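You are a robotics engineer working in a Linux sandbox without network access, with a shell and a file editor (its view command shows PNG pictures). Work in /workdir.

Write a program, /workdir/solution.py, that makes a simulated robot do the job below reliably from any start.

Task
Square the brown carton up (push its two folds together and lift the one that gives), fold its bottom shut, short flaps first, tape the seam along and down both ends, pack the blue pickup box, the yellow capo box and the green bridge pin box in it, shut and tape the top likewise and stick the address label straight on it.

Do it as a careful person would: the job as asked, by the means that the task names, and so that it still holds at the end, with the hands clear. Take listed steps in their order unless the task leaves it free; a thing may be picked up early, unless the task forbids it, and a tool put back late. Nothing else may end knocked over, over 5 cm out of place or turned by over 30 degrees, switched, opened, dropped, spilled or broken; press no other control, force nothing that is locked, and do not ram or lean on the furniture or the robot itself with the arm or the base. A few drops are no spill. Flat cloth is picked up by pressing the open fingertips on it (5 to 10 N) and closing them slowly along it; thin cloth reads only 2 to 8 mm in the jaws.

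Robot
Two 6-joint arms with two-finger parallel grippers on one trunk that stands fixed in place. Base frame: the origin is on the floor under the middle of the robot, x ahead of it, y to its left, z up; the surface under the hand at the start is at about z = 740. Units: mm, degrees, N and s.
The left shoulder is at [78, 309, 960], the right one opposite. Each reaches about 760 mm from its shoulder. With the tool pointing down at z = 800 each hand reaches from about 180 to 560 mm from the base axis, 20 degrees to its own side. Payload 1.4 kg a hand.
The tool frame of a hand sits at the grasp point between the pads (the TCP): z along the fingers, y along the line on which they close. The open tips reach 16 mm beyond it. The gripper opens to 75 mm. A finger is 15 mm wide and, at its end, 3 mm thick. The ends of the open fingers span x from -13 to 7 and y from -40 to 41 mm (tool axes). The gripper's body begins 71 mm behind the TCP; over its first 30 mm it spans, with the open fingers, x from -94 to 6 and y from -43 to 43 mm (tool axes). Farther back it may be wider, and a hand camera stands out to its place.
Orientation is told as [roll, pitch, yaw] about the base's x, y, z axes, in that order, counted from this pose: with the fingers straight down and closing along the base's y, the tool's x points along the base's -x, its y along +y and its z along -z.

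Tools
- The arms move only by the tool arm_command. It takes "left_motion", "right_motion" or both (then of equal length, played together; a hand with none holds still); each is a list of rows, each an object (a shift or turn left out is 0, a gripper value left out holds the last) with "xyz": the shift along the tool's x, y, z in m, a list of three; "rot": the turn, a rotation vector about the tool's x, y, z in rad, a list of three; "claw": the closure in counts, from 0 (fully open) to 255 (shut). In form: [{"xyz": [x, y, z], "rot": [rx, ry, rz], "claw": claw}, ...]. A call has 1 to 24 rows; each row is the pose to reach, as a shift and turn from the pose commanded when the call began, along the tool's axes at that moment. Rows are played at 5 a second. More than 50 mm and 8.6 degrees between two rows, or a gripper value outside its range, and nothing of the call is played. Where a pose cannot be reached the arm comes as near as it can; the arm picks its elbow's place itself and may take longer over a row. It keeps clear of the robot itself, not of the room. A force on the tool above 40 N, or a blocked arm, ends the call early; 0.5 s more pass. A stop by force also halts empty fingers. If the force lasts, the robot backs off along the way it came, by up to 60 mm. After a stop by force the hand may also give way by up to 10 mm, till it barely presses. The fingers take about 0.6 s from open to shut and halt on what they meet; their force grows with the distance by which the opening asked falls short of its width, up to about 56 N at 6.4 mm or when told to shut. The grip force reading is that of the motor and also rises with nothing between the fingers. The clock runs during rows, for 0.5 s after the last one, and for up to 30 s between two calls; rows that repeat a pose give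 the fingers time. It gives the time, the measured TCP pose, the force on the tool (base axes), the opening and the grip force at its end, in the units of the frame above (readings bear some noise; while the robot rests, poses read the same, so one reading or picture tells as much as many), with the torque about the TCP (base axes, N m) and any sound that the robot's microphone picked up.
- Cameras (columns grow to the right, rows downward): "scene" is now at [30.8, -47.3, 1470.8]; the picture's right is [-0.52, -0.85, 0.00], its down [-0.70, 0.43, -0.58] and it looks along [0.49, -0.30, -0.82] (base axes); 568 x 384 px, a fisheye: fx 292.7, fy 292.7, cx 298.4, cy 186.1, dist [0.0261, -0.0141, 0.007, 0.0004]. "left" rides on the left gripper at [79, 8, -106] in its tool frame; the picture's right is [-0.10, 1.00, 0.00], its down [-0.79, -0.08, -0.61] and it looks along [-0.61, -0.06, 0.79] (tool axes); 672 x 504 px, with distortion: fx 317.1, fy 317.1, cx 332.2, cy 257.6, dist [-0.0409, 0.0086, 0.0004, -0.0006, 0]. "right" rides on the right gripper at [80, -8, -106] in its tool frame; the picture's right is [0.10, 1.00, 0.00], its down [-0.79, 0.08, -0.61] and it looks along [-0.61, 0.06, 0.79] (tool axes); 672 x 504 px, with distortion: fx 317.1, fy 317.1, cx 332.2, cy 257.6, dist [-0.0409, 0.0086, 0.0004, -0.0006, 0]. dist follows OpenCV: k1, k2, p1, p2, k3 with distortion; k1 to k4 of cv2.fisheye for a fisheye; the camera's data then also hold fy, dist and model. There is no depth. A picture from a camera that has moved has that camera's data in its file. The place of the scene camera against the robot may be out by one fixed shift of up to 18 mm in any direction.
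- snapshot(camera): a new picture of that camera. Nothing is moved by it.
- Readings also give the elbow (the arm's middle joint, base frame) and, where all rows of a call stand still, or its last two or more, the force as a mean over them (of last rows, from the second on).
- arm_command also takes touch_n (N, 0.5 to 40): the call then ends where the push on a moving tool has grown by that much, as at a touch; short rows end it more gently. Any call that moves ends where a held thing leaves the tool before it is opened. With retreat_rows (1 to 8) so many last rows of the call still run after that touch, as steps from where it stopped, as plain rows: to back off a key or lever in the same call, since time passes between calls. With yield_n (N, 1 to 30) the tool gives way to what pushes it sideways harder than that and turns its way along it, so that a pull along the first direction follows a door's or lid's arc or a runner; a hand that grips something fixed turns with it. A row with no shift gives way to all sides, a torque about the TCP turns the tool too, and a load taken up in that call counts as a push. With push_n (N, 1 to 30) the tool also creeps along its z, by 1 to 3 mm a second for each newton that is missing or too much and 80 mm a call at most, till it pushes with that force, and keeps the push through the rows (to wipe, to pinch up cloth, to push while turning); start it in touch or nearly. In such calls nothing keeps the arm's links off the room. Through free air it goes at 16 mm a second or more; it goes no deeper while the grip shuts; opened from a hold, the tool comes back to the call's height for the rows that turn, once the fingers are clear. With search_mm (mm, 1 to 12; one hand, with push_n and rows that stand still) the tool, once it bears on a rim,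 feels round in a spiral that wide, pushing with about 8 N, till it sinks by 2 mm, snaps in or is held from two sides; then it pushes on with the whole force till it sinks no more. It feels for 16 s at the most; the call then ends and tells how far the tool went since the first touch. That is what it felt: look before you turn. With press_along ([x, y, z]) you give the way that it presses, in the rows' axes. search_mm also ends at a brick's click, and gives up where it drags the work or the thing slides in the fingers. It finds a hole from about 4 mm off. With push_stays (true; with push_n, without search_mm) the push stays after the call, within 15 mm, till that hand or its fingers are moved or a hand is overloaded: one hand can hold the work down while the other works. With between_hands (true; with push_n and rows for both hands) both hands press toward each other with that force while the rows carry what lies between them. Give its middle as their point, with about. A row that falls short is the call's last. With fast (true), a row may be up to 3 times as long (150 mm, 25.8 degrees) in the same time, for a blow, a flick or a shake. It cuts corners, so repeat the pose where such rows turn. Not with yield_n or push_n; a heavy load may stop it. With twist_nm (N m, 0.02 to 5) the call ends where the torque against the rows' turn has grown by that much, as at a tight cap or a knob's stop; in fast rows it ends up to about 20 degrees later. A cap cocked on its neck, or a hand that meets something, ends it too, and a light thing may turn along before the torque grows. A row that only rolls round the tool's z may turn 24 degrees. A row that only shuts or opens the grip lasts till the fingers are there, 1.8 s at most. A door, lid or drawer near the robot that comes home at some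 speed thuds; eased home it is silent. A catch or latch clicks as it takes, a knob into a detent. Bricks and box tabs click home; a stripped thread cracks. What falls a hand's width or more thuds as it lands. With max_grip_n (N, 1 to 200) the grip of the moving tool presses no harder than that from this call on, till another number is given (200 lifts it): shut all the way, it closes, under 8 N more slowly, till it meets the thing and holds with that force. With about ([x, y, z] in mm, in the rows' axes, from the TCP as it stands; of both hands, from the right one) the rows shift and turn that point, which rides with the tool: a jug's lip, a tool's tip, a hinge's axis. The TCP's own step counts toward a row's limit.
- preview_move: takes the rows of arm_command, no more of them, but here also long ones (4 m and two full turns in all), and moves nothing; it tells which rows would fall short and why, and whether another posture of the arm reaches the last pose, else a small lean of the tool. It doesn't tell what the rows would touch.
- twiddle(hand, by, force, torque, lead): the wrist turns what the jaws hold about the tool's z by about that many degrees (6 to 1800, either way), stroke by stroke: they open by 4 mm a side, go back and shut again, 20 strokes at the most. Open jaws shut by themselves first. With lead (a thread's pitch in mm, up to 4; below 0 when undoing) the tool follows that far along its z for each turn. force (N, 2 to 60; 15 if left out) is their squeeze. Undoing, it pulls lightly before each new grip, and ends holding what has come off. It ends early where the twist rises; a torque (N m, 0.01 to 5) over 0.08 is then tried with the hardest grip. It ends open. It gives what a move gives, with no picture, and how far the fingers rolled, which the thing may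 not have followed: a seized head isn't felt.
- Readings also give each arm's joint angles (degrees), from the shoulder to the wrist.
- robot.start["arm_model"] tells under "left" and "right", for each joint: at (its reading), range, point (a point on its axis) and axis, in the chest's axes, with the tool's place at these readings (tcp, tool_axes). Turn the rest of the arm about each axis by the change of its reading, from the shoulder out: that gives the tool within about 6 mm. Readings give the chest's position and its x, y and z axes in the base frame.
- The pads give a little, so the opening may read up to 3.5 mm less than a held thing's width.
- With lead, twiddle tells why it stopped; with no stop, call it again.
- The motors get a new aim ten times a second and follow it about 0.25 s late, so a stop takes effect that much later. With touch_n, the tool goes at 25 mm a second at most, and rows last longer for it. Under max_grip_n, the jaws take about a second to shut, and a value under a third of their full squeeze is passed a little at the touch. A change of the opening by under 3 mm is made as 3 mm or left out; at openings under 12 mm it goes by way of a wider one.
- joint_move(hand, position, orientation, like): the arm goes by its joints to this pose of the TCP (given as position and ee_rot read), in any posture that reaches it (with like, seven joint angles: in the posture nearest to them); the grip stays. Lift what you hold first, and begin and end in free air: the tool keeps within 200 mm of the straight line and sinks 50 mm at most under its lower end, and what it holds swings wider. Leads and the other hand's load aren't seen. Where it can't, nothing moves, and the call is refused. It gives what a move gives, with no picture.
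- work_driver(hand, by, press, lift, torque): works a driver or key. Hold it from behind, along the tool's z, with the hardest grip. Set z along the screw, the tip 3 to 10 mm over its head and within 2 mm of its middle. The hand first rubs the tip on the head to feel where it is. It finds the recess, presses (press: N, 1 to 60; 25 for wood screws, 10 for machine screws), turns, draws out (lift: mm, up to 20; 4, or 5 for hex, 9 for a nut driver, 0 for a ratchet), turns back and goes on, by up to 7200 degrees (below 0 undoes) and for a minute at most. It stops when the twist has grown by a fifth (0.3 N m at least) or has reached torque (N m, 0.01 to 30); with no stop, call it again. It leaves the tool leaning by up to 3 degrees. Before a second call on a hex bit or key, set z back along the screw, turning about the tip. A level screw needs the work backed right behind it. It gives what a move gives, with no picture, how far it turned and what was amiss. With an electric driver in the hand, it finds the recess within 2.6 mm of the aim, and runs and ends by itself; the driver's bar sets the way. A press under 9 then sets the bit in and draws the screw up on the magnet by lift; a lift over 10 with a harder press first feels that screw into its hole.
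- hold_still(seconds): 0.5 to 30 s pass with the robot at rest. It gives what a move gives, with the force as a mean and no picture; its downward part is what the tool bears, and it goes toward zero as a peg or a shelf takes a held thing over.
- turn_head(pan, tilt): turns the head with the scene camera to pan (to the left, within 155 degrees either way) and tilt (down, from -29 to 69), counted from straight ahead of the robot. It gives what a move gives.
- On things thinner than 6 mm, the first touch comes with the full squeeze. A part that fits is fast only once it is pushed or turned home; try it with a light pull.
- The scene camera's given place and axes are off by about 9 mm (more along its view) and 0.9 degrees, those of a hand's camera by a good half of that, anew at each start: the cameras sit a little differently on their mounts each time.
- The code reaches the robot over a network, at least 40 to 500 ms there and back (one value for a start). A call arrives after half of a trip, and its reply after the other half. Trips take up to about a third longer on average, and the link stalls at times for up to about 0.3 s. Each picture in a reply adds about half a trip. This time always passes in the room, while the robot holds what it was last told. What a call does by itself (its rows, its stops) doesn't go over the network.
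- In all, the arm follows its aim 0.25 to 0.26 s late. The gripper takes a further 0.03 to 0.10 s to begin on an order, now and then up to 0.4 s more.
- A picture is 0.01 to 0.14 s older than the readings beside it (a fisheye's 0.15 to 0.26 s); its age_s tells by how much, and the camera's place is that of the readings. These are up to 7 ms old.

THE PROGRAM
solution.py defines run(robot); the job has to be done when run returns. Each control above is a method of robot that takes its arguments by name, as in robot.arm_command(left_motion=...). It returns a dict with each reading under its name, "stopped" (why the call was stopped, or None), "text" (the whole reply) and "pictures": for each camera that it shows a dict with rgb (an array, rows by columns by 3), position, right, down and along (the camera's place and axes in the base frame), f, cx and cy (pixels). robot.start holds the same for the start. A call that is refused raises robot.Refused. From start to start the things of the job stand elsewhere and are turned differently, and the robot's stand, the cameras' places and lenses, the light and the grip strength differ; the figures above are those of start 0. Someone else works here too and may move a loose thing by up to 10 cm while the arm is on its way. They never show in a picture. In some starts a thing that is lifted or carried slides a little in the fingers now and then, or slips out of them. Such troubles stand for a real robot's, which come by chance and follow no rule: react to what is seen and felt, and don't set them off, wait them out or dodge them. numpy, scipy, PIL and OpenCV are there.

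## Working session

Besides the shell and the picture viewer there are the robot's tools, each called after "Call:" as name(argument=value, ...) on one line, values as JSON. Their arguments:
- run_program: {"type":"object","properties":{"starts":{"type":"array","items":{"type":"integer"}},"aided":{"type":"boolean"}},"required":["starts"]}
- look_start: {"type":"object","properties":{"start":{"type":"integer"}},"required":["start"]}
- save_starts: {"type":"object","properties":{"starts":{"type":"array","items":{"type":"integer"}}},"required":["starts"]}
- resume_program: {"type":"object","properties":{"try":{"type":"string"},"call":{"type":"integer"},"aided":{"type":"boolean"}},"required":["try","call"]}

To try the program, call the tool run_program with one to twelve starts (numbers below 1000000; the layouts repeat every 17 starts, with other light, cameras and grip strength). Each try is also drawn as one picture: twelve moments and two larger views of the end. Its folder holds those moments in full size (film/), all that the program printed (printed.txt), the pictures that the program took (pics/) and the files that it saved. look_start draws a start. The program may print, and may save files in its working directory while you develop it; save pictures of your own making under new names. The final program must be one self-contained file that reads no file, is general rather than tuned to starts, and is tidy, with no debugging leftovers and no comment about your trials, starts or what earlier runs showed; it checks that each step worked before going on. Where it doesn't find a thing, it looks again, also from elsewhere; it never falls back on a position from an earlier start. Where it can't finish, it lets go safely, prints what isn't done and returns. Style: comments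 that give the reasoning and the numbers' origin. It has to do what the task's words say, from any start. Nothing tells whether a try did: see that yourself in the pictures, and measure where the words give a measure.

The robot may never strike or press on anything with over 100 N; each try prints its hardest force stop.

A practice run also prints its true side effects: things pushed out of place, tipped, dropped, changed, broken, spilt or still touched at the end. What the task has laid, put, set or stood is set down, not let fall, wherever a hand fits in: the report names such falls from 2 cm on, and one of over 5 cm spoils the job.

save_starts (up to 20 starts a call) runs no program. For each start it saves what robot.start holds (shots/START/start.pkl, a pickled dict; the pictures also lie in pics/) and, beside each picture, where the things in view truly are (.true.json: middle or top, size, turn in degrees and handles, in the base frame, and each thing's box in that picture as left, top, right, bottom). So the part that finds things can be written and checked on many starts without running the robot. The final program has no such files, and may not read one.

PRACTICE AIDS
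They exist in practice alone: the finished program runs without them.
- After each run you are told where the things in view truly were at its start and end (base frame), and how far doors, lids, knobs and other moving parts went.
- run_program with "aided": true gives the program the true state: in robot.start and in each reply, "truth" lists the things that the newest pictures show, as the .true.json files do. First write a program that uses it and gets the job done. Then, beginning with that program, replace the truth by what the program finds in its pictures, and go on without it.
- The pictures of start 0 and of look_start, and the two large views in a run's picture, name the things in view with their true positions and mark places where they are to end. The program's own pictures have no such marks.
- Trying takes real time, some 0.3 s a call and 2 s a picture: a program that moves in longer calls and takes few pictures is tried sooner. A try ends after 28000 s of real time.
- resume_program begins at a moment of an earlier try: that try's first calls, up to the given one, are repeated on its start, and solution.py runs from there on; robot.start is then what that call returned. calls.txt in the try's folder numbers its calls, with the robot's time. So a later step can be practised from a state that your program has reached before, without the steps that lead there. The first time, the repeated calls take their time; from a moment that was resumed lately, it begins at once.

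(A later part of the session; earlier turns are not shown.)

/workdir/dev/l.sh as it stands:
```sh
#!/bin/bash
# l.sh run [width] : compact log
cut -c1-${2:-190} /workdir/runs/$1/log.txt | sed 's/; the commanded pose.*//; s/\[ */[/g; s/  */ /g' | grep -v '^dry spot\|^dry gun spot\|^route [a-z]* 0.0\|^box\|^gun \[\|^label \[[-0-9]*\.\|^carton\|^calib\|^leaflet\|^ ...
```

```bash
cd /workdir && grep -n -a "728\|choose\|spot" runs/105_start60/log.txt | tail -30 | cut -c1-200; cat dev/devlib.py
```

```text
660:choose hold a long flap -0.55 15 station 4/7 room -1 q[48 60 117 -89 59 -86] gap 47 to 0 [600 0 540] by [7 -48 -62 0]
670:dry spot 1.13 [393 -246 792] y-93 r90 sq90 
671:dry spot 1.5 [369 -232 792] y-72 r90 sq90 
672:dry gun spot (array([ 0.,  0., -0.]), np.float64(0.0)) 0.0
673:dry spot 1.15 [393 -246 792] y-93 r90 sq89 
675:choose hold a long flap -0.55 15 station 4/7 room -1 q[48 60 117 -89 59 -86] gap 46 to 0 [600 0 540] by [7 -48 -62 0]
685:dry spot 1.13 [393 -246 792] y-93 r90 sq90 
686:dry spot 1.5 [369 -232 792] y-72 r90 sq90 
687:dry gun spot (array([ 0.,  0., -0.]), np.float64(0.0)) 0.0
688:dry spot 1.15 [393 -246 792] y-93 r90 sq88 
690:choose hold a long flap -0.6 15 station 4/7 room -1 q[48 60 117 -89 59 -86] gap 46 to 0 [600 0 540] by [7 -48 -62 0]
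700:dry spot 1.13 [393 -246 792] y-93 r90 sq90 
701:dry spot 1.5 [369 -232 792] y-72 r90 sq90 
702:dry gun spot (array([ 0.,  0., -0.]), np.float64(0.0)) 0.0
703:dry spot 1.15 [393 -246 792] y-93 r90 sq88 
705:choose hold a long flap -0.55 15 station 4/7 room -1 q[48 60 117 -89 59 -86] gap 47 to 0 [600 0 540] by [7 -48 -62 0]
715:dry spot 1.13 [393 -246 792] y-93 r90 sq90 
716:dry spot 1.5 [369 -232 792] y-72 r90 sq90 
717:dry gun spot (array([-0., -0., -0.]), np.float64(0.0)) 0.0
718:dry spot 1.15 [393 -246 792] y-93 r90 sq88 
720:choose hold a long flap -0.57 15 station 4/7 room -1 q[48 60 117 -89 59 -86] gap 47 to 0 [600 0 540] by [7 -48 -62 0]
730:dry spot 1.13 [393 -246 792] y-93 r90 sq90 
731:dry spot 1.5 [369 -232 792] y-72 r90 sq90 
732:dry gun spot (array([ 0.,  0., -0.]), np.float64(0.0)) 0.0
733:dry spot 1.15 [393 -246 792] y-93 r90 sq88 
735:choose hold a long flap -0.55 15 station 4/7 room -1 q[48 60 117 -89 59 -86] gap 47 to 0 [600 0 540] by [7 -48 -62 0]
745:dry spot 1.13 [393 -246 792] y-93 r90 sq90 
746:dry spot 1.5 [369 -232 792] y-72 r90 sq90 
747:dry gun spot (array([-0.,  0., -0.]), np.float64(0.0)) 0.0
748:dry spot 1.15 [393 -246 792] y-93 r90 sq88 


import os, time, warnings, base64, traceback
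warnings.simplefilter('ignore')
np.set_printoptions(precision=1, suppress=True, linewidth=200)
def I(v): return '[' + ' '.join(f'{x:.0f}' for x in np.round(v) + 0) + ']'
def brief(m, flaps=True):
    return f"{I(m.middle)} y{yaw_of(m.R):.0f} r{m.roll} sq{m.square:.0f} " + ' '.join(f"{k[0][0].upper()}{'BT'[k[1] > 0]}{v:.0f}" for k, v in m.flaps.items() if abs(v) > 2.5 and flaps)
class Dev:
    """development hooks: logging, state saving for resume"""
    def __init__(s):
        s.f = open('log.txt', 'w', buffering=1) if os.path.exists('.link') else None
        s.tr = open('trace.txt', 'w', buffering=1) if s.f else None
        s.n = 0; s.truth = {}; s.states = {}; s.t0 = time.time(); s.gauge = None; s.job = None; s.seen = None; s.stop_at = None; s.aided = False; s.want = False
    def note(s, *a): print(*a, file=s.f)
    def hook(s, robot):
        dev = s
        class Proxy:
            start = robot.start; Refused = robot.Refused
            def __getattr__(p, name):
                def g(**kw):
                    dev.n += 1; r = getattr(robot, name)(**kw); dev.eat(r); return r
                return g
        s.eat(robot.start); return Proxy()
    def eat(s, r):
        for t in r.get('truth') or []: s.truth[t['name']] = dict(t, n=s.n); s.aided = True
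    def moved(s, b, paths):
        r = b.reply
        if s.f: print(s.n, *[f"{a.name[0]} tip {I(a.goal.p + TIP * a.goal.R[:, 2])} err {I(a.pose.p + TIP * a.pose.R[:, 2] - a.goal.p - TIP * a.goal.R[:, 2])} {a.pose.apart(a.goal)[1]:.0f}d want {I(a.goal.force)} F {I(a.force_at(a.pose.p + TIP * a.pose.R[:, 2]))} read {I(r[a.name + '_contact_force'])} w{a.width:.0f} lag{a.told.apart(a.chain(a.q)[2])[0]:.0f} |" for a in paths], file=s.tr)
        if r['stopped']: s.note(s.n, 'STOP', r['stopped'][:110])
        extra = [l for l in r['text'].split('\n') if any(w in l for w in ('thud', 'short', 'clear of', 'snap', 'leant'))]
        if extra: s.note(s.n, 'TEXT', extra)
    def pack(s, job):
        b = job.body; robot, reply = b.robot, b.reply; b.robot = None; b.reply = {k: v for k, v in reply.items() if k not in ('pictures', 'truth')}
        try: return dumps(dict(job=job, gauge=s.gauge, seen=s.seen))
        finally: b.robot, b.reply = robot, reply
    def step(s, job, name):
        s.note(f'== {s.n} {name} #{job.tries[name]} ({time.time() - s.t0:.0f} s)')
        job.tries[name] -= 1; s.states[s.n] = (name, s.pack(job)); job.tries[name] += 1
        if s.f: pickle.dump(s.states, open('states.pkl', 'wb'))
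        if s.stop_at and s.stop_at(job, name): raise SystemExit
    def looked(s, b, cam, r):
        c = r['pictures'][cam]; k = 1 if cam == 'scene' else -1
        cv2.imwrite(f'v{s.n:04d}{cam[0]}.jpg', c['rgb'][::k, ::k, ::-1], [1, 90])
        d = dict(c); d['rgb'] = cv2.imencode('.png', c['rgb'])[1]
        pickle.dump(dict(n=s.n, cam=cam, pic=d, truth=r.get('truth'), state=s.pack(s.job)), open(f'q{s.n:04d}.pkl', 'wb'))
    def chose(s, what, e, score):
        if e == -np.inf: return s.note('choose', what, 'NONE')
        shape, st, ans = s.best; txt = ''
        if e < 0.3:
            k = int(np.argmin([ease(shape, [x]) for x in st])); txt = f'station {k}/{len(st)} ' + why(st[k][1], shape, st[k][0])
        s.note('choose', what, round(e, 2), [x for x in ans if np.isscalar(x)] if isinstance(ans, tuple) else ans, txt)
    def surveyed(s, job, error):
        s.note('survey dz', error[2].round(1), 'front', job.front, 'border', job.border, 'leaflet', I(job.leaflet.p), 'gun', job.gun and I(job.gun.p), 'label', job.label and I(job.label.p), list(job.boxes))
        if not s.aided: return
        pairs = [(b.p, s.truth[k]['centre']) for k, b in job.boxes.items() if k in s.truth] + [(job.carton.wall('front').p, s.truth['brown carton']['centre'])]
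        if job.gun and 'red tape gun' in s.truth: pairs.append((job.gun.p + job.gun.R @ [-141.5, 50.3, 1], s.truth['red tape gun']['centre']))
        a, t = np.array(pairs, float).transpose(1, 0, 2); a0, t0 = a.mean(0), t.mean(0); a, t = a - a0, t - t0
        R = rot_z(atan2d((t[:, 0] * a[:, 1] - t[:, 1] * a[:, 0]).sum(), (t[:, :2] * a[:, :2]).sum())); s.gauge = (R, (a0 - R @ t0) * [1, 1, 0])
        s.note('gauge', (a0 - t0).round(1), round(yaw_of(R), 2), 'res', abs(a - t @ R.T).max(0).round(1))
    def at(s, p): return s.gauge[0] @ np.array(p, float) + s.gauge[1]
    def true_carton(s, like):
        """the carton as the truth has it, in the calibration's frame"""
        fresh = {k[13:]: t for k, t in s.truth.items() if k.startswith('brown carton') and t['n'] >= s.n - 2}
        if len(fresh) < 3: return None
        old = s.seen or like
        a = next((t['now'] if k != 'back wall' else 180 - t['now'] for k, t in fresh.items() if k.endswith('wall')), old.square)
        flaps = {**old.flaps, **{(k.split()[0], 1 if 'top' in k else -1): t['now'] for k, t in fresh.items() if k.endswith('flap')}}
        def res(x, R):
            m = Carton(x[:3], turn(x[3:]) @ R, a, flaps)
            r = [(m.wall(k.split()[0] if k else 'front') if not k.endswith('flap') else m.flap(k.split()[0], 1 if 'top' in k else -1)).p - s.at(t['centre']) for k, t in fresh.items() if k != 'inside']
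            return np.r_[np.ravel(r), x[3:] * 1e-3]
        f, R = min(((least_squares(res, np.r_[c.p, 0, 0, 0], args=(c.R,)), c.R) for c in (like, old)), key=lambda r: r[0].cost)
        m = s.seen = Carton(f.x[:3], turn(f.x[3:]) @ R, a, flaps); m.fresh = [k for k in fresh if k.endswith('flap')]; return m
    def watched(s, job, what, arm=None):
        if arm: return s.note('     ', s.n, what, *[f'{a.name[0]} err {I(a.pose.p - a.goal.p)} F {I(a.force_at(a.pose.p + TIP * a.pose.R[:, 2]))}' for a in job.body.arms if a is arm or a.goal.force.any()])
        c = job.carton; txt = ''
        if s.gauge:
            def off(name, p):
                t = s.truth.get(name); return I(p - s.at(t['centre'])) if t and t['n'] >= s.n - 2 else None
            if what in ('watch', 'close'):
                m = s.true_carton(c)
                if m:
                    bad = [f"{k[0][0].upper()}{'BT'[k[1] > 0]}{v:.0f}" for k, v in m.flaps.items() if abs(v - c.flaps[k]) > 5 and f"{k[0]} {'top' if k[1] > 0 else 'bottom'} flap" in m.fresh]
                    txt = f'| err {I(c.middle - m.middle)} {I(turn_of(c.R @ m.R.T))} sq{c.square - m.square:.0f} ' + ('TRUE ' + ' '.join(bad) if bad else '')
            elif what == 'gun': txt = f"gun err {off('red tape gun', job.gun.p + job.gun.R @ [-141.5, 50.3, 1])}"
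            elif what == 'label': txt = f"label err {off('address label', job.label.p)}"
            elif what in job.boxes or what in job.packed:
                t = s.truth.get(what); txt = f'err {off(what, {**job.boxes, **job.contents()}[what].p)}'
                if what in job.packed and t: txt += f" in carton {I((s.at(t['centre']) - c.middle) @ c.R)} yaw {t['yaw'] - yaw_of(c.R):.0f} tilt {t['tilt']} age {s.n - t['n']}"
        s.note('  ', s.n, what, brief(c) if what in ('watch', 'close') else '', txt)
    def peek(s, job, what):
        if not (s.f and s.aided and s.peeking): return
        job.body.look('scene'); w = [t['now'] if 'back' not in k else 180 - t['now'] for k, t in s.truth.items() if k.startswith('brown carton') and k.endswith('wall') and 'now' in t and t['n'] == s.n]
        s.note('      peek', s.n, what, w[:1], *[I(a.force_at(a.pose.p + TIP * a.pose.R[:, 2])) for a in job.body.arms])
    peeking = False
    def opening(s, job, push, most): pass
    def rolled(s, job, step):
        R = job.right; e = (R.pose.p + R.pose.R @ job.held.p - R.goal.p - R.goal.R @ job.held.p); w = job.carton.way
        s.note('     ', s.n, 'roll', I(step), 'err', I([e @ w, e @ np.cross(w, Z), e[2]]), 'w', R.width, 'L', I(job.left.pose.p - job.left.goal.p), len(job.body.heard))
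    def in_hand(s, job, what):
        job.glance(job.right) if what != 'label' else job.glance(job.left, job.right)
        t = s.truth.get('red tape gun'); R = job.right.pose
        if what == 'label' or not s.gauge or not t or t['n'] < s.n - 1: return s.note('  ', s.n, 'in hand', what, s.truth.get('address label') if what == 'label' else '')
        G = Pose(R.p + R.R @ job.held.p, R.R @ job.held.R)
        s.note('  ', s.n, 'in hand', what, 'centre', I((s.at(t['centre']) - G.p) @ G.R - [-141.5, 50.3, 1]), 'handle', I((s.at(t['handles'][0]) - G.p) @ G.R - [-235, 32, 1]), 'tilt', t['tilt'], round(np.degrees(np.arccos(G.R[2, 2]))), 'w', job.right.width)
def dumps(o):
    import io
    class P(pickle.Pickler):
        def reducer_override(p, x):
            if type(x).__name__ in ('Job', 'Body', 'Arm', 'Pose', 'Block', 'Carton'): return dict, (), None, None, iter([('__class', type(x).__name__), *x.__dict__.items()])
            return NotImplemented
    f = io.BytesIO(); P(f).dump(o); return f.getvalue()
def loads(b):
    done = {}
    def conv(x):
        if id(x) in done: return done[id(x)]
        if isinstance(x, dict) and '__class' in x:
            o = done[id(x)] = object.__new__(globals()[x['__class']]); o.__dict__.update(dict(eases={}, stuck=None, smoothed=False, failed_grasps=[], out_of_reach=collections.Counter()) if x['__class'] == 'Job' else {}); o.__dict__.update({k: conv(v) for k, v in x.items() if k != '__class'}); return o
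        if type(x) is dict: return {k: conv(v) for k, v in x.items()}
        if type(x) in (list, tuple): return type(x)(map(conv, x))
        return x
    raw = pickle.loads(b); return conv(raw)
def why(obs,shape,pose):
    points, radii, room = shape.spheres(pose)
    gap = obs.gaps(points)-radii-shape.want
    b,k=np.unravel_index(gap.argmin(),gap.shape)
    o=f'room {shape.arm.room(pose):.0f} q{I(shape.arm.joints_for(pose))} gap {gap.min():.0f} to {b} {I(obs.p[b])} by {I(shape.balls[k]) if k<len(shape.balls) else k-len(shape.balls)}'
    told=shape.spheres(pose,True)[0]; deck=(obs.gaps(told,slice(1,2))[0]-np.where(radii==LENS,28,13)-radii).min()
    if deck<5: o+=f' deck {deck:.0f}'
    if obs.other:
        for t in (False,True):
            p,_,room=shape.spheres(pose,t); m,r,its=obs.other[t]; d=cdist(p,m)-r-radii[:,None]-np.maximum(room[:,None],its)
            o+=f' other{int(t)} {d.min():.0f}'
    return o
def overlay(scale=2, most=3, pad=25):
    """crops of the last fit: green = matched, red = not; big = rim"""
    outlines, own, ok, sd = DEV.fitted; ims = []; k = 0; order = np.argsort([-len(o.block) for o in outlines])[:most]
    for i, o in enumerate(outlines):
        good = ok[k:k + len(o.block)]; k += len(o.block)
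        if i not in order: continue
        lo = np.maximum(o.pixels.min(0) - pad, 0).astype(int); hi = (o.pixels.max(0) + pad).astype(int)
        im = o.view.rgb[lo[1]:hi[1], lo[0]:hi[0]]; s = min(440 / im.shape[1], 330 / im.shape[0]); im = cv2.resize(im, None, fx=s, fy=s, interpolation=cv2.INTER_CUBIC)
        for p, g, r in zip((o.pixels - lo + .5) * s - .5, good, o.rim): cv2.circle(im, tuple((p * 16).astype(int)), 24 if r else 10, (0, 255, 0) if g else (255, 0, 0), -1, cv2.LINE_AA, 4)
        if o.view.arm: im = im[::-1, ::-1]
        t = np.zeros((330, 440, 3), np.uint8); t[:im.shape[0], :im.shape[1]] = im[:330, :440]; ims.append(t)
    return np.hstack(ims + [np.zeros((330, 440, 3), np.uint8)] * (most - len(ims)))[..., ::-1]
RESUME = None
DEV = Dev()
def dev_job(robot):
    robot = DEV.hook(robot)
    if RESUME:
        d = loads(base64.b64decode(RESUME[1])); job = DEV.job = d['job']; DEV.n, DEV.gauge, DEV.seen = RESUME[0], d['gauge'], d['seen']
        job.body.robot = robot; job.body.take(robot.start)
    else:
        job = DEV.job = Job(robot); job.survey()
    return job
def dev_run(robot, stop_at=None):
    DEV.stop_at = stop_at
    try:
        job = dev_job(robot); left = job.work(); DEV.note('END', left, DEV.n, round(time.time() - DEV.t0), 'clock', job.body.reply['clock']); print('END', left)
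        t = DEV.truth.get('address label')
        if t and DEV.gauge: DEV.note('label', I((DEV.at(t['centre']) - job.carton.middle) @ job.carton.R), 'yaw', t['yaw'] - yaw_of(job.carton.R), t['tilt'], t['size'])
    except SystemExit: DEV.note('END stop')
    except Exception: DEV.note('END crash', traceback.format_exc()); print('crash')
```

```bash
cd /workdir && cat src/a_core.py
```

```text
import collections
import contextlib
import functools
import itertools
import pickle  #dev
import re

import cv2
import numpy as np
from scipy.optimize import least_squares
from scipy.spatial.distance import cdist
from scipy.spatial.transform import Rotation

X, Y, Z = np.eye(3)
NONE = np.zeros(3)
TABLE = 740.0


class Trouble(Exception):
    """A step did not come off, and going on would do harm."""


class Unreachable(Trouble):
    """No posture of the arm can do a step from where the things are."""


# ---------------------------------------------------------------- geometry

def unit(v):
    return np.asarray(v, float) / np.linalg.norm(v)


def cosd(a):
    return np.cos(np.radians(a))


def sind(a):
    return np.sin(np.radians(a))


def atan2d(y, x):
    return np.degrees(np.arctan2(y, x))


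def wrap(a, period=360):
    return (a + period / 2) % period - period / 2


def rot_x(a):
    c, s = cosd(a), sind(a)
    return np.array([[1, 0, 0], [0, c, -s], [0, s, c]])


def rot_y(a):
    c, s = cosd(a), sind(a)
    return np.array([[c, 0, s], [0, 1, 0], [-s, 0, c]])


def rot_z(a):
    c, s = cosd(a), sind(a)
    return np.array([[c, -s, 0], [s, c, 0], [0, 0, 1]])


def turn(vector):
    """The rotation about a vector by its length in degrees."""
    return cv2.Rodrigues(np.radians(np.asarray(vector, float)))[0]


def turn_of(R):
    return np.degrees(Rotation.from_matrix(R).as_rotvec())


def rpy(roll, pitch, yaw):
    """Tool axes for the robot's roll, pitch and yaw (all 0: fingers down)."""
    return rot_z(yaw) @ rot_y(pitch) @ rot_x(roll) @ np.diag([-1.0, 1.0, -1.0])


def axes(z, x):
    """Axes with this z, and with x as near the given one as can be."""
    z = unit(z)
    x = unit(x - z * (z @ x))
    return np.column_stack([x, np.cross(z, x), z])


def cross_matrix(v):
    return np.cross(np.eye(3), v[..., None, :])


# -------------------------------------------------------------------- arms

# Lengths in mm, from robot.start["arm_model"] and matched to the pose readings.
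UPPER_ARM, FOREARM, WRIST_LINK = 264.0, np.array([245.0, 0, 60]), 74.0
WRIST_TO_TCP = np.array([44.0, 0, 166.3])           # in tool axes
TOOL_IN_WRIST = np.array([[0, 0, 1.0], [0, 1, 0], [-1, 0, 0]])
JOINT_LOW = np.array([-148, -88, 20, -88, 2, -118.0])      # the elbow is straight at 14 degrees, and hard to steer there
JOINT_HIGH = np.array([173, 118, 175, 88, 178, 118.0])
STRETCH = 515.5     # from the shoulder to the wrist, with the elbow at 20 degrees
# The joints are springs (N m/rad: torque read over lag) with dry friction, which leaves
# each of them short of its aim by this many degrees.
JOINT_SPRING = np.array([80, 80, 80, 10, 10, 10.0])
JOINT_STICK = np.array([0.2, 0.62, 0.56, 0.42, 0.48, 0.36])
MOST_LEAD = 96.0    # an arm that stays about 113 mm short of its command counts as blocked; friction adds 10
TIP = 16.0          # the fingertips reach so far beyond the TCP
OPEN = 75.0


class Pose:
    """A place of the tool, with what it is to exert there: a force (N) and a moment (N m)."""

    def __init__(self, p, R, force=NONE, moment=NONE):
        self.p, self.R = np.array(p, float), R
        self.force, self.moment = np.array(force, float), np.array(moment, float)

    def shifted(self, by):
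        return Pose(self.p + by, self.R, self.force, self.moment)

    def pushing(self, force, at=None):
        """The same place with one more force, which acts at the given point."""
        lever = NONE if at is None else (at - self.p) / 1000
        return Pose(self.p, self.R, self.force + force, self.moment + np.cross(lever, force))

    def toward(self, other, t):
        R = self.R @ turn(t * turn_of(self.R.T @ other.R))
        return Pose(self.p + t * (other.p - self.p), R, self.force + t * (other.force - self.force),
                    self.moment + t * (other.moment - self.moment))

    def apart(self, other):
        return np.linalg.norm(other.p - self.p), np.linalg.norm(turn_of(self.R.T @ other.R))


def tip_at(point, R):
    return Pose(point - TIP * R[:, 2], R)


class Arm:
    """One arm: its geometry, its errors as calibrated, and what it was last told."""

    def __init__(self, name):
        self.name, self.side = name, 1 if name == "right" else -1
        self.base = np.array([60.0, -300 * self.side, 960])
        self.offset, self.shift = np.zeros(6), np.zeros(3)      # true = read + these
        self.camera = None                  # the hand camera's place and axes in the tool frame
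        self.q = self.width = None          # joints and opening as read
        self.told = None                    # the commanded pose, from which the rows count
        self.goal = None                    # where the tool is meant to be, truly
        self.heading, self.trim = np.zeros(6), np.zeros(6)
        self.load = None                    # balls (x, y, z, radius) round what the hand carries
        self.weight, self.weight_at = 0.0, NONE     # its weight (N), and where that acts, in the tool frame

    def chain(self, q):
        """Points on the six joint axes, the axes, and the tool's pose, for ideal joints."""
        R = rot_z(self.side * q[0])
        points, along = [self.base, self.base + 20 * R[:, 0]], [self.side * Z, R[:, 1]]
        for angle, link in ((q[1], UPPER_ARM * Z), (q[2] - 90, FOREARM), (q[3], WRIST_LINK * X)):
            R = R @ rot_y(angle)
            points.append(points[-1] + R @ link)
            along.append(R[:, 1])
        along[-1] = -self.side * R[:, 2]
        R = R @ rot_z(-self.side * (q[4] - 90))
        points.append(points[-1])
        along.append(self.side * R[:, 0])
        R = R @ rot_x(self.side * q[5]) @ TOOL_IN_WRIST
        return np.array(points), np.array(along), Pose(points[-1] + R @ WRIST_TO_TCP, R)

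    def solve(self, p, R):
        """Ideal joints for a pose, elbow up. For each 4 mm that it is out of reach, the elbow is a degree past its limit."""
        wrist = p - R @ WRIST_TO_TCP - self.base
        yaw = atan2d(wrist[1], wrist[0])
        M = rot_z(-yaw) @ R @ TOOL_IN_WRIST.T
        swing, dip = np.degrees(np.arcsin(np.clip(M[1, 0], -1, 1))), atan2d(-M[2, 0], M[0, 0])
        M = rot_z(-swing) @ rot_y(-dip) @ M
        out = np.hypot(wrist[0], wrist[1]) - 20 - WRIST_LINK * cosd(dip)
        up = wrist[2] + WRIST_LINK * sind(dip)
        span, rise = np.clip(np.hypot(out, up), 20, STRETCH), atan2d(up, out)
        shoulder = 90 - rise - np.degrees(np.arccos((UPPER_ARM ** 2 + span ** 2 - FOREARM @ FOREARM) / (2 * UPPER_ARM * span)))
        forearm = atan2d(FOREARM[2], FOREARM[0]) - atan2d(span * sind(rise) - UPPER_ARM * cosd(shoulder),
                                                          span * cosd(rise) - UPPER_ARM * sind(shoulder))
        return np.array([self.side * yaw, shoulder, forearm - shoulder + 90 - (np.hypot(out, up) - span) / 4, dip - forearm,
                         90 - self.side * swing, self.side * atan2d(M[2, 1], M[1, 1])])

    def pose_at(self, q):
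        """The tool's true pose where the joints read q."""
        return self.chain(q + self.offset)[2].shifted(self.shift)

    def joints_for(self, pose):
        """What the joints read when the tool is truly at this pose."""
        return self.solve(pose.p - self.shift, pose.R) - self.offset

    @property
    def pose(self):
        return self.pose_at(self.q)

    def jacobian(self, q):
        points, along, tool = self.chain(q)
        return np.hstack([np.cross(along, (tool.p - points) / 1000), along]).T

    def wind_up(self, pose, q):
        """How far the joints must be told beyond q for their springs to bear the load and exert the pose's push."""
        if self.weight:
            pose = pose.pushing(self.weight * Z, pose.p + pose.R @ self.weight_at)
        if not (pose.force.any() or pose.moment.any()):
            return np.zeros(6)
        jacobian = self.jacobian(q)
        wound = jacobian.T @ np.r_[pose.force, pose.moment] / JOINT_SPRING
        return np.degrees(wound) * min(1, MOST_LEAD / (1e-9 + 1000 * np.linalg.norm(jacobian[:3] @ wound)))

    def lead(self, pose):
        """How many millimetres the command for a pose lies beyond it."""
        q = self.joints_for(pose)
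        return self.pose_at(q + self.wind_up(pose, q)).apart(pose)[0]

    def force_at(self, point):
        """The force that the tool exerts at a point, from how far the joints lag behind their command."""
        idle = self.wind_up(self.pose, self.q)
        lag = self.solve(self.told.p, self.told.R) - self.q - JOINT_STICK * self.heading - self.trim - idle
        per_newton = np.column_stack([self.wind_up(self.pose.pushing(axis, point), self.q) - idle for axis in np.eye(3)])
        return np.linalg.lstsq(per_newton / JOINT_STICK[:, None], lag / JOINT_STICK, rcond=None)[0]

    def room(self, pose):
        """Degrees left to the nearest joint limit, at the pose and at the command for it; or millimetres to full stretch."""
        q = self.joints_for(pose)
        both = np.array([q, q + self.wind_up(pose, q)])
        reach = STRETCH * (1 - cosd((max(both[:, 2].min(), JOINT_LOW[2]) - 14) / 2) / cosd(3))
        return min((both - JOINT_LOW).min(), (JOINT_HIGH - both).min(), reach)

    def command_for(self, pose):
        """The pose to command so that the tool comes to this one, with its load and friction."""
        q = self.joints_for(pose)
        step = q - self.joints_for(self.goal)
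        self.heading = np.clip(self.heading + step / 0.15, -1, 1)
        self.goal = pose
        q = q + self.wind_up(pose, q) + JOINT_STICK * self.heading + self.trim
        return self.chain(np.clip(q, JOINT_LOW + 0.3, JOINT_HIGH - 0.3))[2]

    def line(self, poses, speed, spin=35.0):
        """Rows from the present goal straight through the poses, at so many mm and degrees a second."""
        rows, last = [], self.goal
        for pose in poses:
            mm, degrees = last.apart(pose)
            newtons = np.linalg.norm(pose.force - last.force)
            n = int(np.ceil(max(5 * mm / speed, 5 * degrees / spin, newtons / 2.5, 1e-6)))
            rows += [last.toward(pose, (i + 1) / n) for i in range(n)]
            last = pose
        return rows

    def swing(self, first, last, pace=1.0):
        """Rows from one pose to another with all joints turning evenly; at full pace, they are 38 mm and 7 degrees long."""
        a, b = self.joints_for(first), self.joints_for(last)
        probe = [self.pose_at(a + (b - a) * t) for t in np.linspace(0, 1, 9)]
        gaps = np.array([p.apart(q) for p, q in zip(probe, probe[1:])]).max(0)
        n = int(np.ceil(8 * max(gaps[0] / 38, gaps[1] / 7, 1e-6) / pace))
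        rows = []
        for t in np.arange(1, n + 1) / n:
            at, load = self.pose_at(a + (b - a) * t), first.toward(last, t)
            rows.append(Pose(at.p, at.R, load.force, load.moment))
        return rows


def claw(width):
    return int(np.clip(round(255 * (1 - width / OPEN)), 0, 255))


class Body:
    """The robot, moved in true poses."""

    def __init__(self, robot):
        self.robot = robot
        self.left, self.right = self.arms = Arm("left"), Arm("right")
        self.head = (NONE, np.eye(3))       # the scene camera's error, in its own axes
        self.greys = {}                     # each camera's colour cast and brightness
        self.heard = []
        self.take(robot.start)
        self.start_afresh()
        self.adrift = False                 # whether the commanded poses are known only roughly

    def take(self, reply):
        self.reply = reply
        for arm in self.arms:
            read = Pose(reply[arm.name + "_position"], rpy(*reply[arm.name + "_ee_rot"]))
            arm.q, arm.width = arm.solve(read.p, read.R), reply[arm.name + "_grip_width"]
        for line in reply["text"].splitlines():
            if line.startswith("heard: "):
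                self.heard += line[7:].split(", ")

    def start_afresh(self):
        """At the start and after any stop, both arms count their rows from where they are read."""
        self.adrift = True
        for arm in self.arms:
            arm.told, arm.goal = arm.chain(arm.q)[2], arm.pose
            arm.heading, arm.trim = np.zeros(6), np.zeros(6)

    def pin_down(self):
        """Makes the commanded poses certain again by giving them outright; for hands in free air."""
        for arm in self.arms if self.adrift else ():
            position, angles = self.reply[arm.name + "_position"], self.reply[arm.name + "_ee_rot"]
            self.take(self.robot.joint_move(hand=arm.name, position=list(position), orientation=list(angles),
                                            like=list(self.reply[arm.name + "_joint angles"])))
            DEV.note('pinned', arm.name, arm.told.p - position, arm.chain(arm.q)[2].p - position)  #dev
            arm.told, arm.goal = Pose(position, rpy(*angles)), arm.pose
        self.adrift = False

    def play(self, paths, widths=None, **options):
        """Plays a list of poses for each arm, together."""
        for arm, path in paths.items():
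            if min(arm.room(pose) for pose in path) < -2:
                DEV.note('dry', 'unreachable', [(i, len(path), p.p, arm.joints_for(p).round()) for i, p in enumerate(path) if arm.room(p) < -2][::3])  #dev
                raise Unreachable(f"the {arm.name} arm cannot reach")
        aims = [{arm: arm.command_for(path[min(i, len(path) - 1)]) for arm, path in paths.items()}
                for i in range(max(map(len, paths.values())))]
        while aims:
            aims = self.send(aims, widths or {}, options)

    def send(self, aims, widths, options):
        """Makes one call toward the aims, which are poses to command, and returns those that are left."""
        rows = [{arm: arm.told for arm in aims[0]}]
        while aims and len(rows) <= 24:
            mm, degrees = np.max([rows[-1][arm].apart(aim) for arm, aim in aims[0].items()], 0)
            parts = int(max(mm / 48, degrees / 8.3)) + 1        # a row may be 50 mm and 8.6 degrees
            rows.append({arm: rows[-1][arm].toward(aim, 1 / parts) for arm, aim in aims[0].items()})
            aims = aims[parts == 1:]
        motions = {arm.name + "_motion": [{"xyz": (start.R.T @ (row[arm].p - start.p) / 1000).tolist(),
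                                           "rot": np.radians(turn_of(start.R.T @ row[arm].R)).tolist(),
                                           **({"claw": claw(widths[arm])} if arm in widths else {})} for row in rows[1:]]
                   for arm, start in rows[0].items()}
        self.take(self.robot.arm_command(**motions, **options))
        stopped = self.reply["stopped"]
        short = {hand: (int(row), float(mm), float(degrees)) for hand, row, mm, degrees in re.findall(
            r"(\w+) hand out of reach.*?\(row (\d+):.*?short by ([\d.]+) mm and ([\d.]+)", self.reply["text"])}
        last = min((row for row, *_ in short.values()), default=len(rows) - 1)     # a row that falls short ends the call
        for arm, pose in rows[last].items():
            before, (_, *lacking) = rows[last - 1][arm], short.get(arm.name, (0, 0, 0))
            arm.told = pose.toward(before, min(1, max(lacking / np.maximum(pose.apart(before), 1))))
        DEV.moved(self, rows[0])  #dev
        if stopped and "left the tool" in stopped and all(arm.load is None for arm in rows[0]):
            # A flap has slid from between the fingers, which does no harm.
            wanted, self.adrift = {arm: arm.told for arm in self.arms}, True
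            for arm in self.arms:
                arm.told = arm.chain(arm.q)[2]
            return [wanted] + [{**wanted, **aim} for aim in aims]
        if stopped or short:
            told = [arm.told for arm in self.arms]
            self.start_afresh()
            if not stopped:
                self.left.told, self.right.told = told
            raise Trouble(stopped or "an arm fell short")
        return aims

    def move(self, goals, speed=150.0, spin=35.0, widths=None, **options):
        """Moves arms in straight lines, each to a pose or through a list of them."""
        paths = {arm: arm.line(goal if isinstance(goal, list) else [goal], speed, spin)
                 for arm, goal in goals.items()}
        self.play(paths, widths, **options)

    def settle(self, *arms, within=1.2):
        """Takes out what the joints still lack of their goals; for tools that touch nothing."""
        for attempt in range(5):
            off = [arm for arm in arms if max(np.array(arm.pose.apart(arm.goal)) * [1, 2]) > within]
            if not off:
                break
            for arm in off if attempt else ():      # the first time, they may only be late
                error = arm.joints_for(arm.goal) - arm.q
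                worth = abs(error) > 0.08
                # A joint that overshot has to cross its whole friction band first.
                arm.trim += worth * error * np.where(error * arm.heading > 0, 1.0, 0.4)
                arm.heading = np.where(worth, np.sign(error), arm.heading)
            self.play({arm: [arm.goal] * 2 for arm in off})

    def grip(self, widths, **options):
        self.play({arm: [arm.goal] * 4 for arm in widths}, widths, **options)

    def look(self, camera):
        picture = self.robot.snapshot(camera=camera)
        DEV.looked(self, camera, picture)  #dev
        return View(picture["pictures"][camera], self, camera)
```

```bash
cd /workdir && for r in 105_start56 105_start58 105_start54 105_start64 105_start51; do echo "#### $r"; grep -a -n -B7 -A4 "TROUBLE" runs/$r/log.txt | cut -c1-210 | grep -v "dry \|route " | sed 's/  */ /g'; done
```

```text
#### 105_start56
377-choose turn the carton 1.0 [40, -30, 0] 
381-recheck 0.85 [-1.1 0.1 2.1]
382- 389 close [411 -230 823] y-63 r180 sq87 FB90 FT3 RB90 BB90 BT-3 LB90 | err [1 -1 4] [0 0 1] sq0 
383-396 STOP stopped in row 12 (right hand): the force on the tool passed its limit at 40 N (the readings are from after th
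384:396 TROUBLE stopped in row 12 (right hand): the force on the tool passed its limit at 40 N (the readings are from after the stop); the commanded pose is now the measured one
387-pinned left [-1.7 0.8 -1.3] [-0.1 -0.4 -0.2]
388-pinned right [-2.4 -1.3 -2.7] [0.5 0.5 0. ]
#### 105_start58
472-box yellow capo box [95. 48. 28.] [407. 13. -59.8 1.6] 0.78
473- 515 yellow capo box err [-2 2 2]
474-seize yellow capo box 47.2 29.1
476-520 STOP stopped in row 6 (right hand): the held thing left the tool; the commanded pose is now the measured one
477:520 TROUBLE stopped in row 6 (right hand): the held thing left the tool; the commanded pose is now the measured one
480-pinned left [-0.4 -2.2 2. ] [0.5 0.1 0.1]
481-pinned right [-0.6 2.5 -1.6] [0. 0.1 0. ]
#### 105_start54
373-== 439 pack the blue pickup box #2 (656 s)
374-choose pack the blue pickup box -0.05 [3, 1, 4] station 0/4 room 41 q[20 30 113 36 93 -77] gap -4 to 14 [390 -114 877] by [-82 33 -82 14]
376-box blue pickup box [100. 52. 36.] [321.2 -8.4 -0.6 -0.2] 0.89
377- 442 blue pickup box err [-1 2 0]
378-seize blue pickup box 51.5 29.2
379-451 STOP stopped in row 4 (right hand): the held thing left the tool; the commanded pose is now the measured one
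380:451 TROUBLE stopped in row 4 (right hand): the held thing left the tool; the commanded pose is now the measured one
382-pinned left [ 0.3 0.4 -0.2] [ 0. -0. 0.]
383-pinned right [-1.3 3.2 -2.5] [-0.1 0.1 0.1]
--
393-label [582.7 155.8 -95.6 -0.7] 0.97
394- 468 watch [405 -225 791] y-82 r90 sq88 FB90 RB90 BB90 LB90 | err [0 0 -1] [0 0 0] sq0 
395-== 468 pack the blue pickup box #3 (687 s)
396-choose pack the blue pickup box -0.06 [3, -1, 4] station 0/4 room 31 q[4 29 115 35 92 87] gap -4 to 14 [390 -115 876] by [84 0 -116 20]
398-box blue pickup box [100. 52. 36.] [315.9 -23.4 -4.4 -0.1] 0.11
399-box blue pickup box (100, 52, 36) [382.9 -26.2 -0.6 -1.5] 0.92
400:471 TROUBLE the blue pickup box is not where it was
#### 105_start64
342-gun [ 416.5 -544.9 15.7 1.6 0. -0. ] 0.85
343-label [680. 97.7 -56.8 0.6] 0.97
344- 419 watch [474 -214 867] y-32 r270 sq88 FB90 RB90 BB90 LB90 | err [1 1 0] [0 0 1] sq0 
345-== 419 turn the carton from 270 to 90 degrees #1 (660 s)
347-choose turn the carton 0.9 [60, -15, 0] 
348-choose turn the carton -4.59 [32, -50, -30] station 0/6 room -9 q[-10 71 18 97 60 -96] gap -7 to 17 [569 -274 865] by [-20 20 -27 0]
349:419 TROUBLE no way to turn the carton
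#### 105_start51
47-== 65 move the green bridge pin box #1 (147 s)
48-grasps [(0.2, 'left', (-20, 0, 0)), (0.2, 'right', (-20, 0, 0))]
49-choose move the green bridge pin box NONE
50:65 TROUBLE no way to move the green bridge pin box
--
67-== 79 move the green bridge pin box #2 (164 s)
68-grasps [(np.float64(0.19), 'left', (-10, 0, 0)), (np.float64(0.19), 'right', (-10, 0, 0))]
69-choose move the green bridge pin box NONE
70:79 TROUBLE no way to move the green bridge pin box
```

```bash
cd /workdir && awk '$1>=386 && $1<=402' runs/105_start56/trace.txt | cut -c1-260; sed -n '386,420p' runs/105_start56/log.txt | cut -c1-170 | grep -v "^dry\|^box\|^route"; grep -n "^ *39[4-7]" runs/105_start56/calls.txt | cut -c1-250; dev/l.sh 105_start64 | sed -n '/== 379/,/== 5[0-9][0-9]/p' | head -5; grep -a -n "== .* turn\|watch.* r\(0\|90\|180\|270\) " runs/105_start64/log.txt | sed -n '1,40p' | cut -c1-140 | grep -B1 -A1 turn
```

```text
386 r tip [427 -371 813] err [2 -2 0] 0d want [0 0 0] F [0 0 0] read [-2 1 0] w0 lag4 |
390 l tip [308 -135 815] err [0 1 -3] 0d want [0 0 0] F [0 0 0] read [2 -1 -1] w0 lag6 | r tip [428 -370 815] err [1 -1 0] 0d want [0 0 0] F [0 0 0] read [-1 0 0] w0 lag3 |
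391 l tip [308 -135 815] err [0 1 -3] 0d want [0 0 0] F [0 0 0] read [1 -1 -1] w0 lag6 |
392 l tip [308 -135 815] err [-1 0 -1] 0d want [0 0 0] F [0 0 0] read [1 0 -1] w0 lag8 |
393 l tip [308 -135 815] err [1 0 0] 0d want [0 0 0] F [0 0 0] read [0 0 -1] w0 lag11 |
394 l tip [316 -150 815] err [2 1 4] 1d want [0 0 0] F [0 -2 -1] read [-1 1 0] w0 lag5 | r tip [420 -355 815] err [-1 -1 -3] 1d want [0 0 0] F [0 0 0] read [1 -1 -1] w0 lag7 |
395 l tip [393 -111 838] err [-24 -12 48] 5d want [0 0 0] F [0 -3 0] read [-3 6 0] w0 lag16 | r tip [425 -339 838] err [-14 -5 31] 4d want [0 0 0] F [0 5 1] read [2 -6 2] w0 lag26 |
396 l tip [393 -111 838] err [6 2 6] 1d want [0 0 0] F [-1 -2 -2] read [-2 0 0] w0 lag8 | r tip [425 -339 838] err [7 -2 4] 2d want [0 0 0] F [0 2 -4] read [-1 0 0] w0 lag15 |
397 l tip [399 -110 843] err [0 0 0] 0d want [0 0 0] F [0 0 0] read [0 -1 0] w0 lag0 |
398 r tip [432 -341 842] err [0 0 0] 0d want [0 0 0] F [0 0 0] read [0 0 1] w0 lag1 |
399 l tip [399 -110 843] err [-1 3 -2] 1d want [0 0 0] F [0 -1 0] read [0 1 0] w20 lag3 |
400 r tip [432 -341 842] err [1 -6 -3] 2d want [0 0 0] F [0 1 1] read [0 -2 0] w20 lag7 |
401 l tip [402 -78 882] err [-1 -1 -4] 0d want [0 0 0] F [0 1 1] read [0 -1 -1] w20 lag7 |
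402 r tip [421 -366 884] err [-2 1 -3] 1d want [0 0 0] F [0 -1 2] read [0 -1 0] w20 lag10 |
pinned left [-1.7  0.8 -1.3] [-0.1 -0.4 -0.2]
pinned right [-2.4 -1.3 -2.7] [0.5 0.5 0. ]
carton 0.14 [ 424.8 -220.6  822.8] 180
carton 0.96 [ 448.  -219.3  792.1] 90
gun [ 480.3 -454.7   28.3    3.8   -0.    -0. ] 0.95
label [618.6 150.3 -79.5  -1. ] 0.98
   415 watch [448 -219 792] y-77 r90 sq87 FB90 RB90 BB90 LB90 | err [3 1 0] [0 0 0] sq-0 
== 415 pack the blue pickup box #1 (678 s)
grasps [(0.0, 'left', (0, 0, 180)), (0.1, 'left', (-10, 0, 180))]
choose move the blue pickup box 1.0 [] 
   418 blue pickup box  err [-2 -1 -1]
seize blue pickup box 51.7 29.6
above [-0.7 -0.7  0.6]
down [-0.9 -0.9  3.2]
carton 0.94 [ 448.7 -219.   792.4] 90
394:394 727.2 s arm_command
395:395 732.7 s arm_command
396:396 736.1 s arm_command
397:397 737.0 s arm_command
344:   419 watch [474 -214 867] y-32 r270 sq88 FB90 RB90 BB90 LB90 | err [1 1 0] [0 0 1] sq0 
345:== 419 turn the carton from 270 to 90 degrees #1 (660 s)
360:   432 watch [474 -214 866] y-32 r270 sq88 FB90 RB90 BB90 LB90 | err [0 1 0] [0 0 1] sq0 
362:== 432 place the carton to turn the carton from 270 to 90 degrees #1 (676 s)
376:   445 watch [428 -181 867] y-45 r270 sq88 FB90 RB90 BB90 LB90 | err [2 1 1] [0 0 0] sq0 
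377:== 445 turn the carton from 270 to 90 degrees #2 (699 s)
394:   468 watch [421 -224 818] y-67 r180 sq88 FB90 RB90 BB90 LB90 | err [2 0 0] [0 0 0] sq0 
395:== 468 turn the carton from 180 to 90 degrees #1 (728 s)
412:   490 watch [410 -223 792] y-81 r90 sq88 FB90 RB90 BB90 LB90 | err [2 1 0] [0 0 0] sq0 
```

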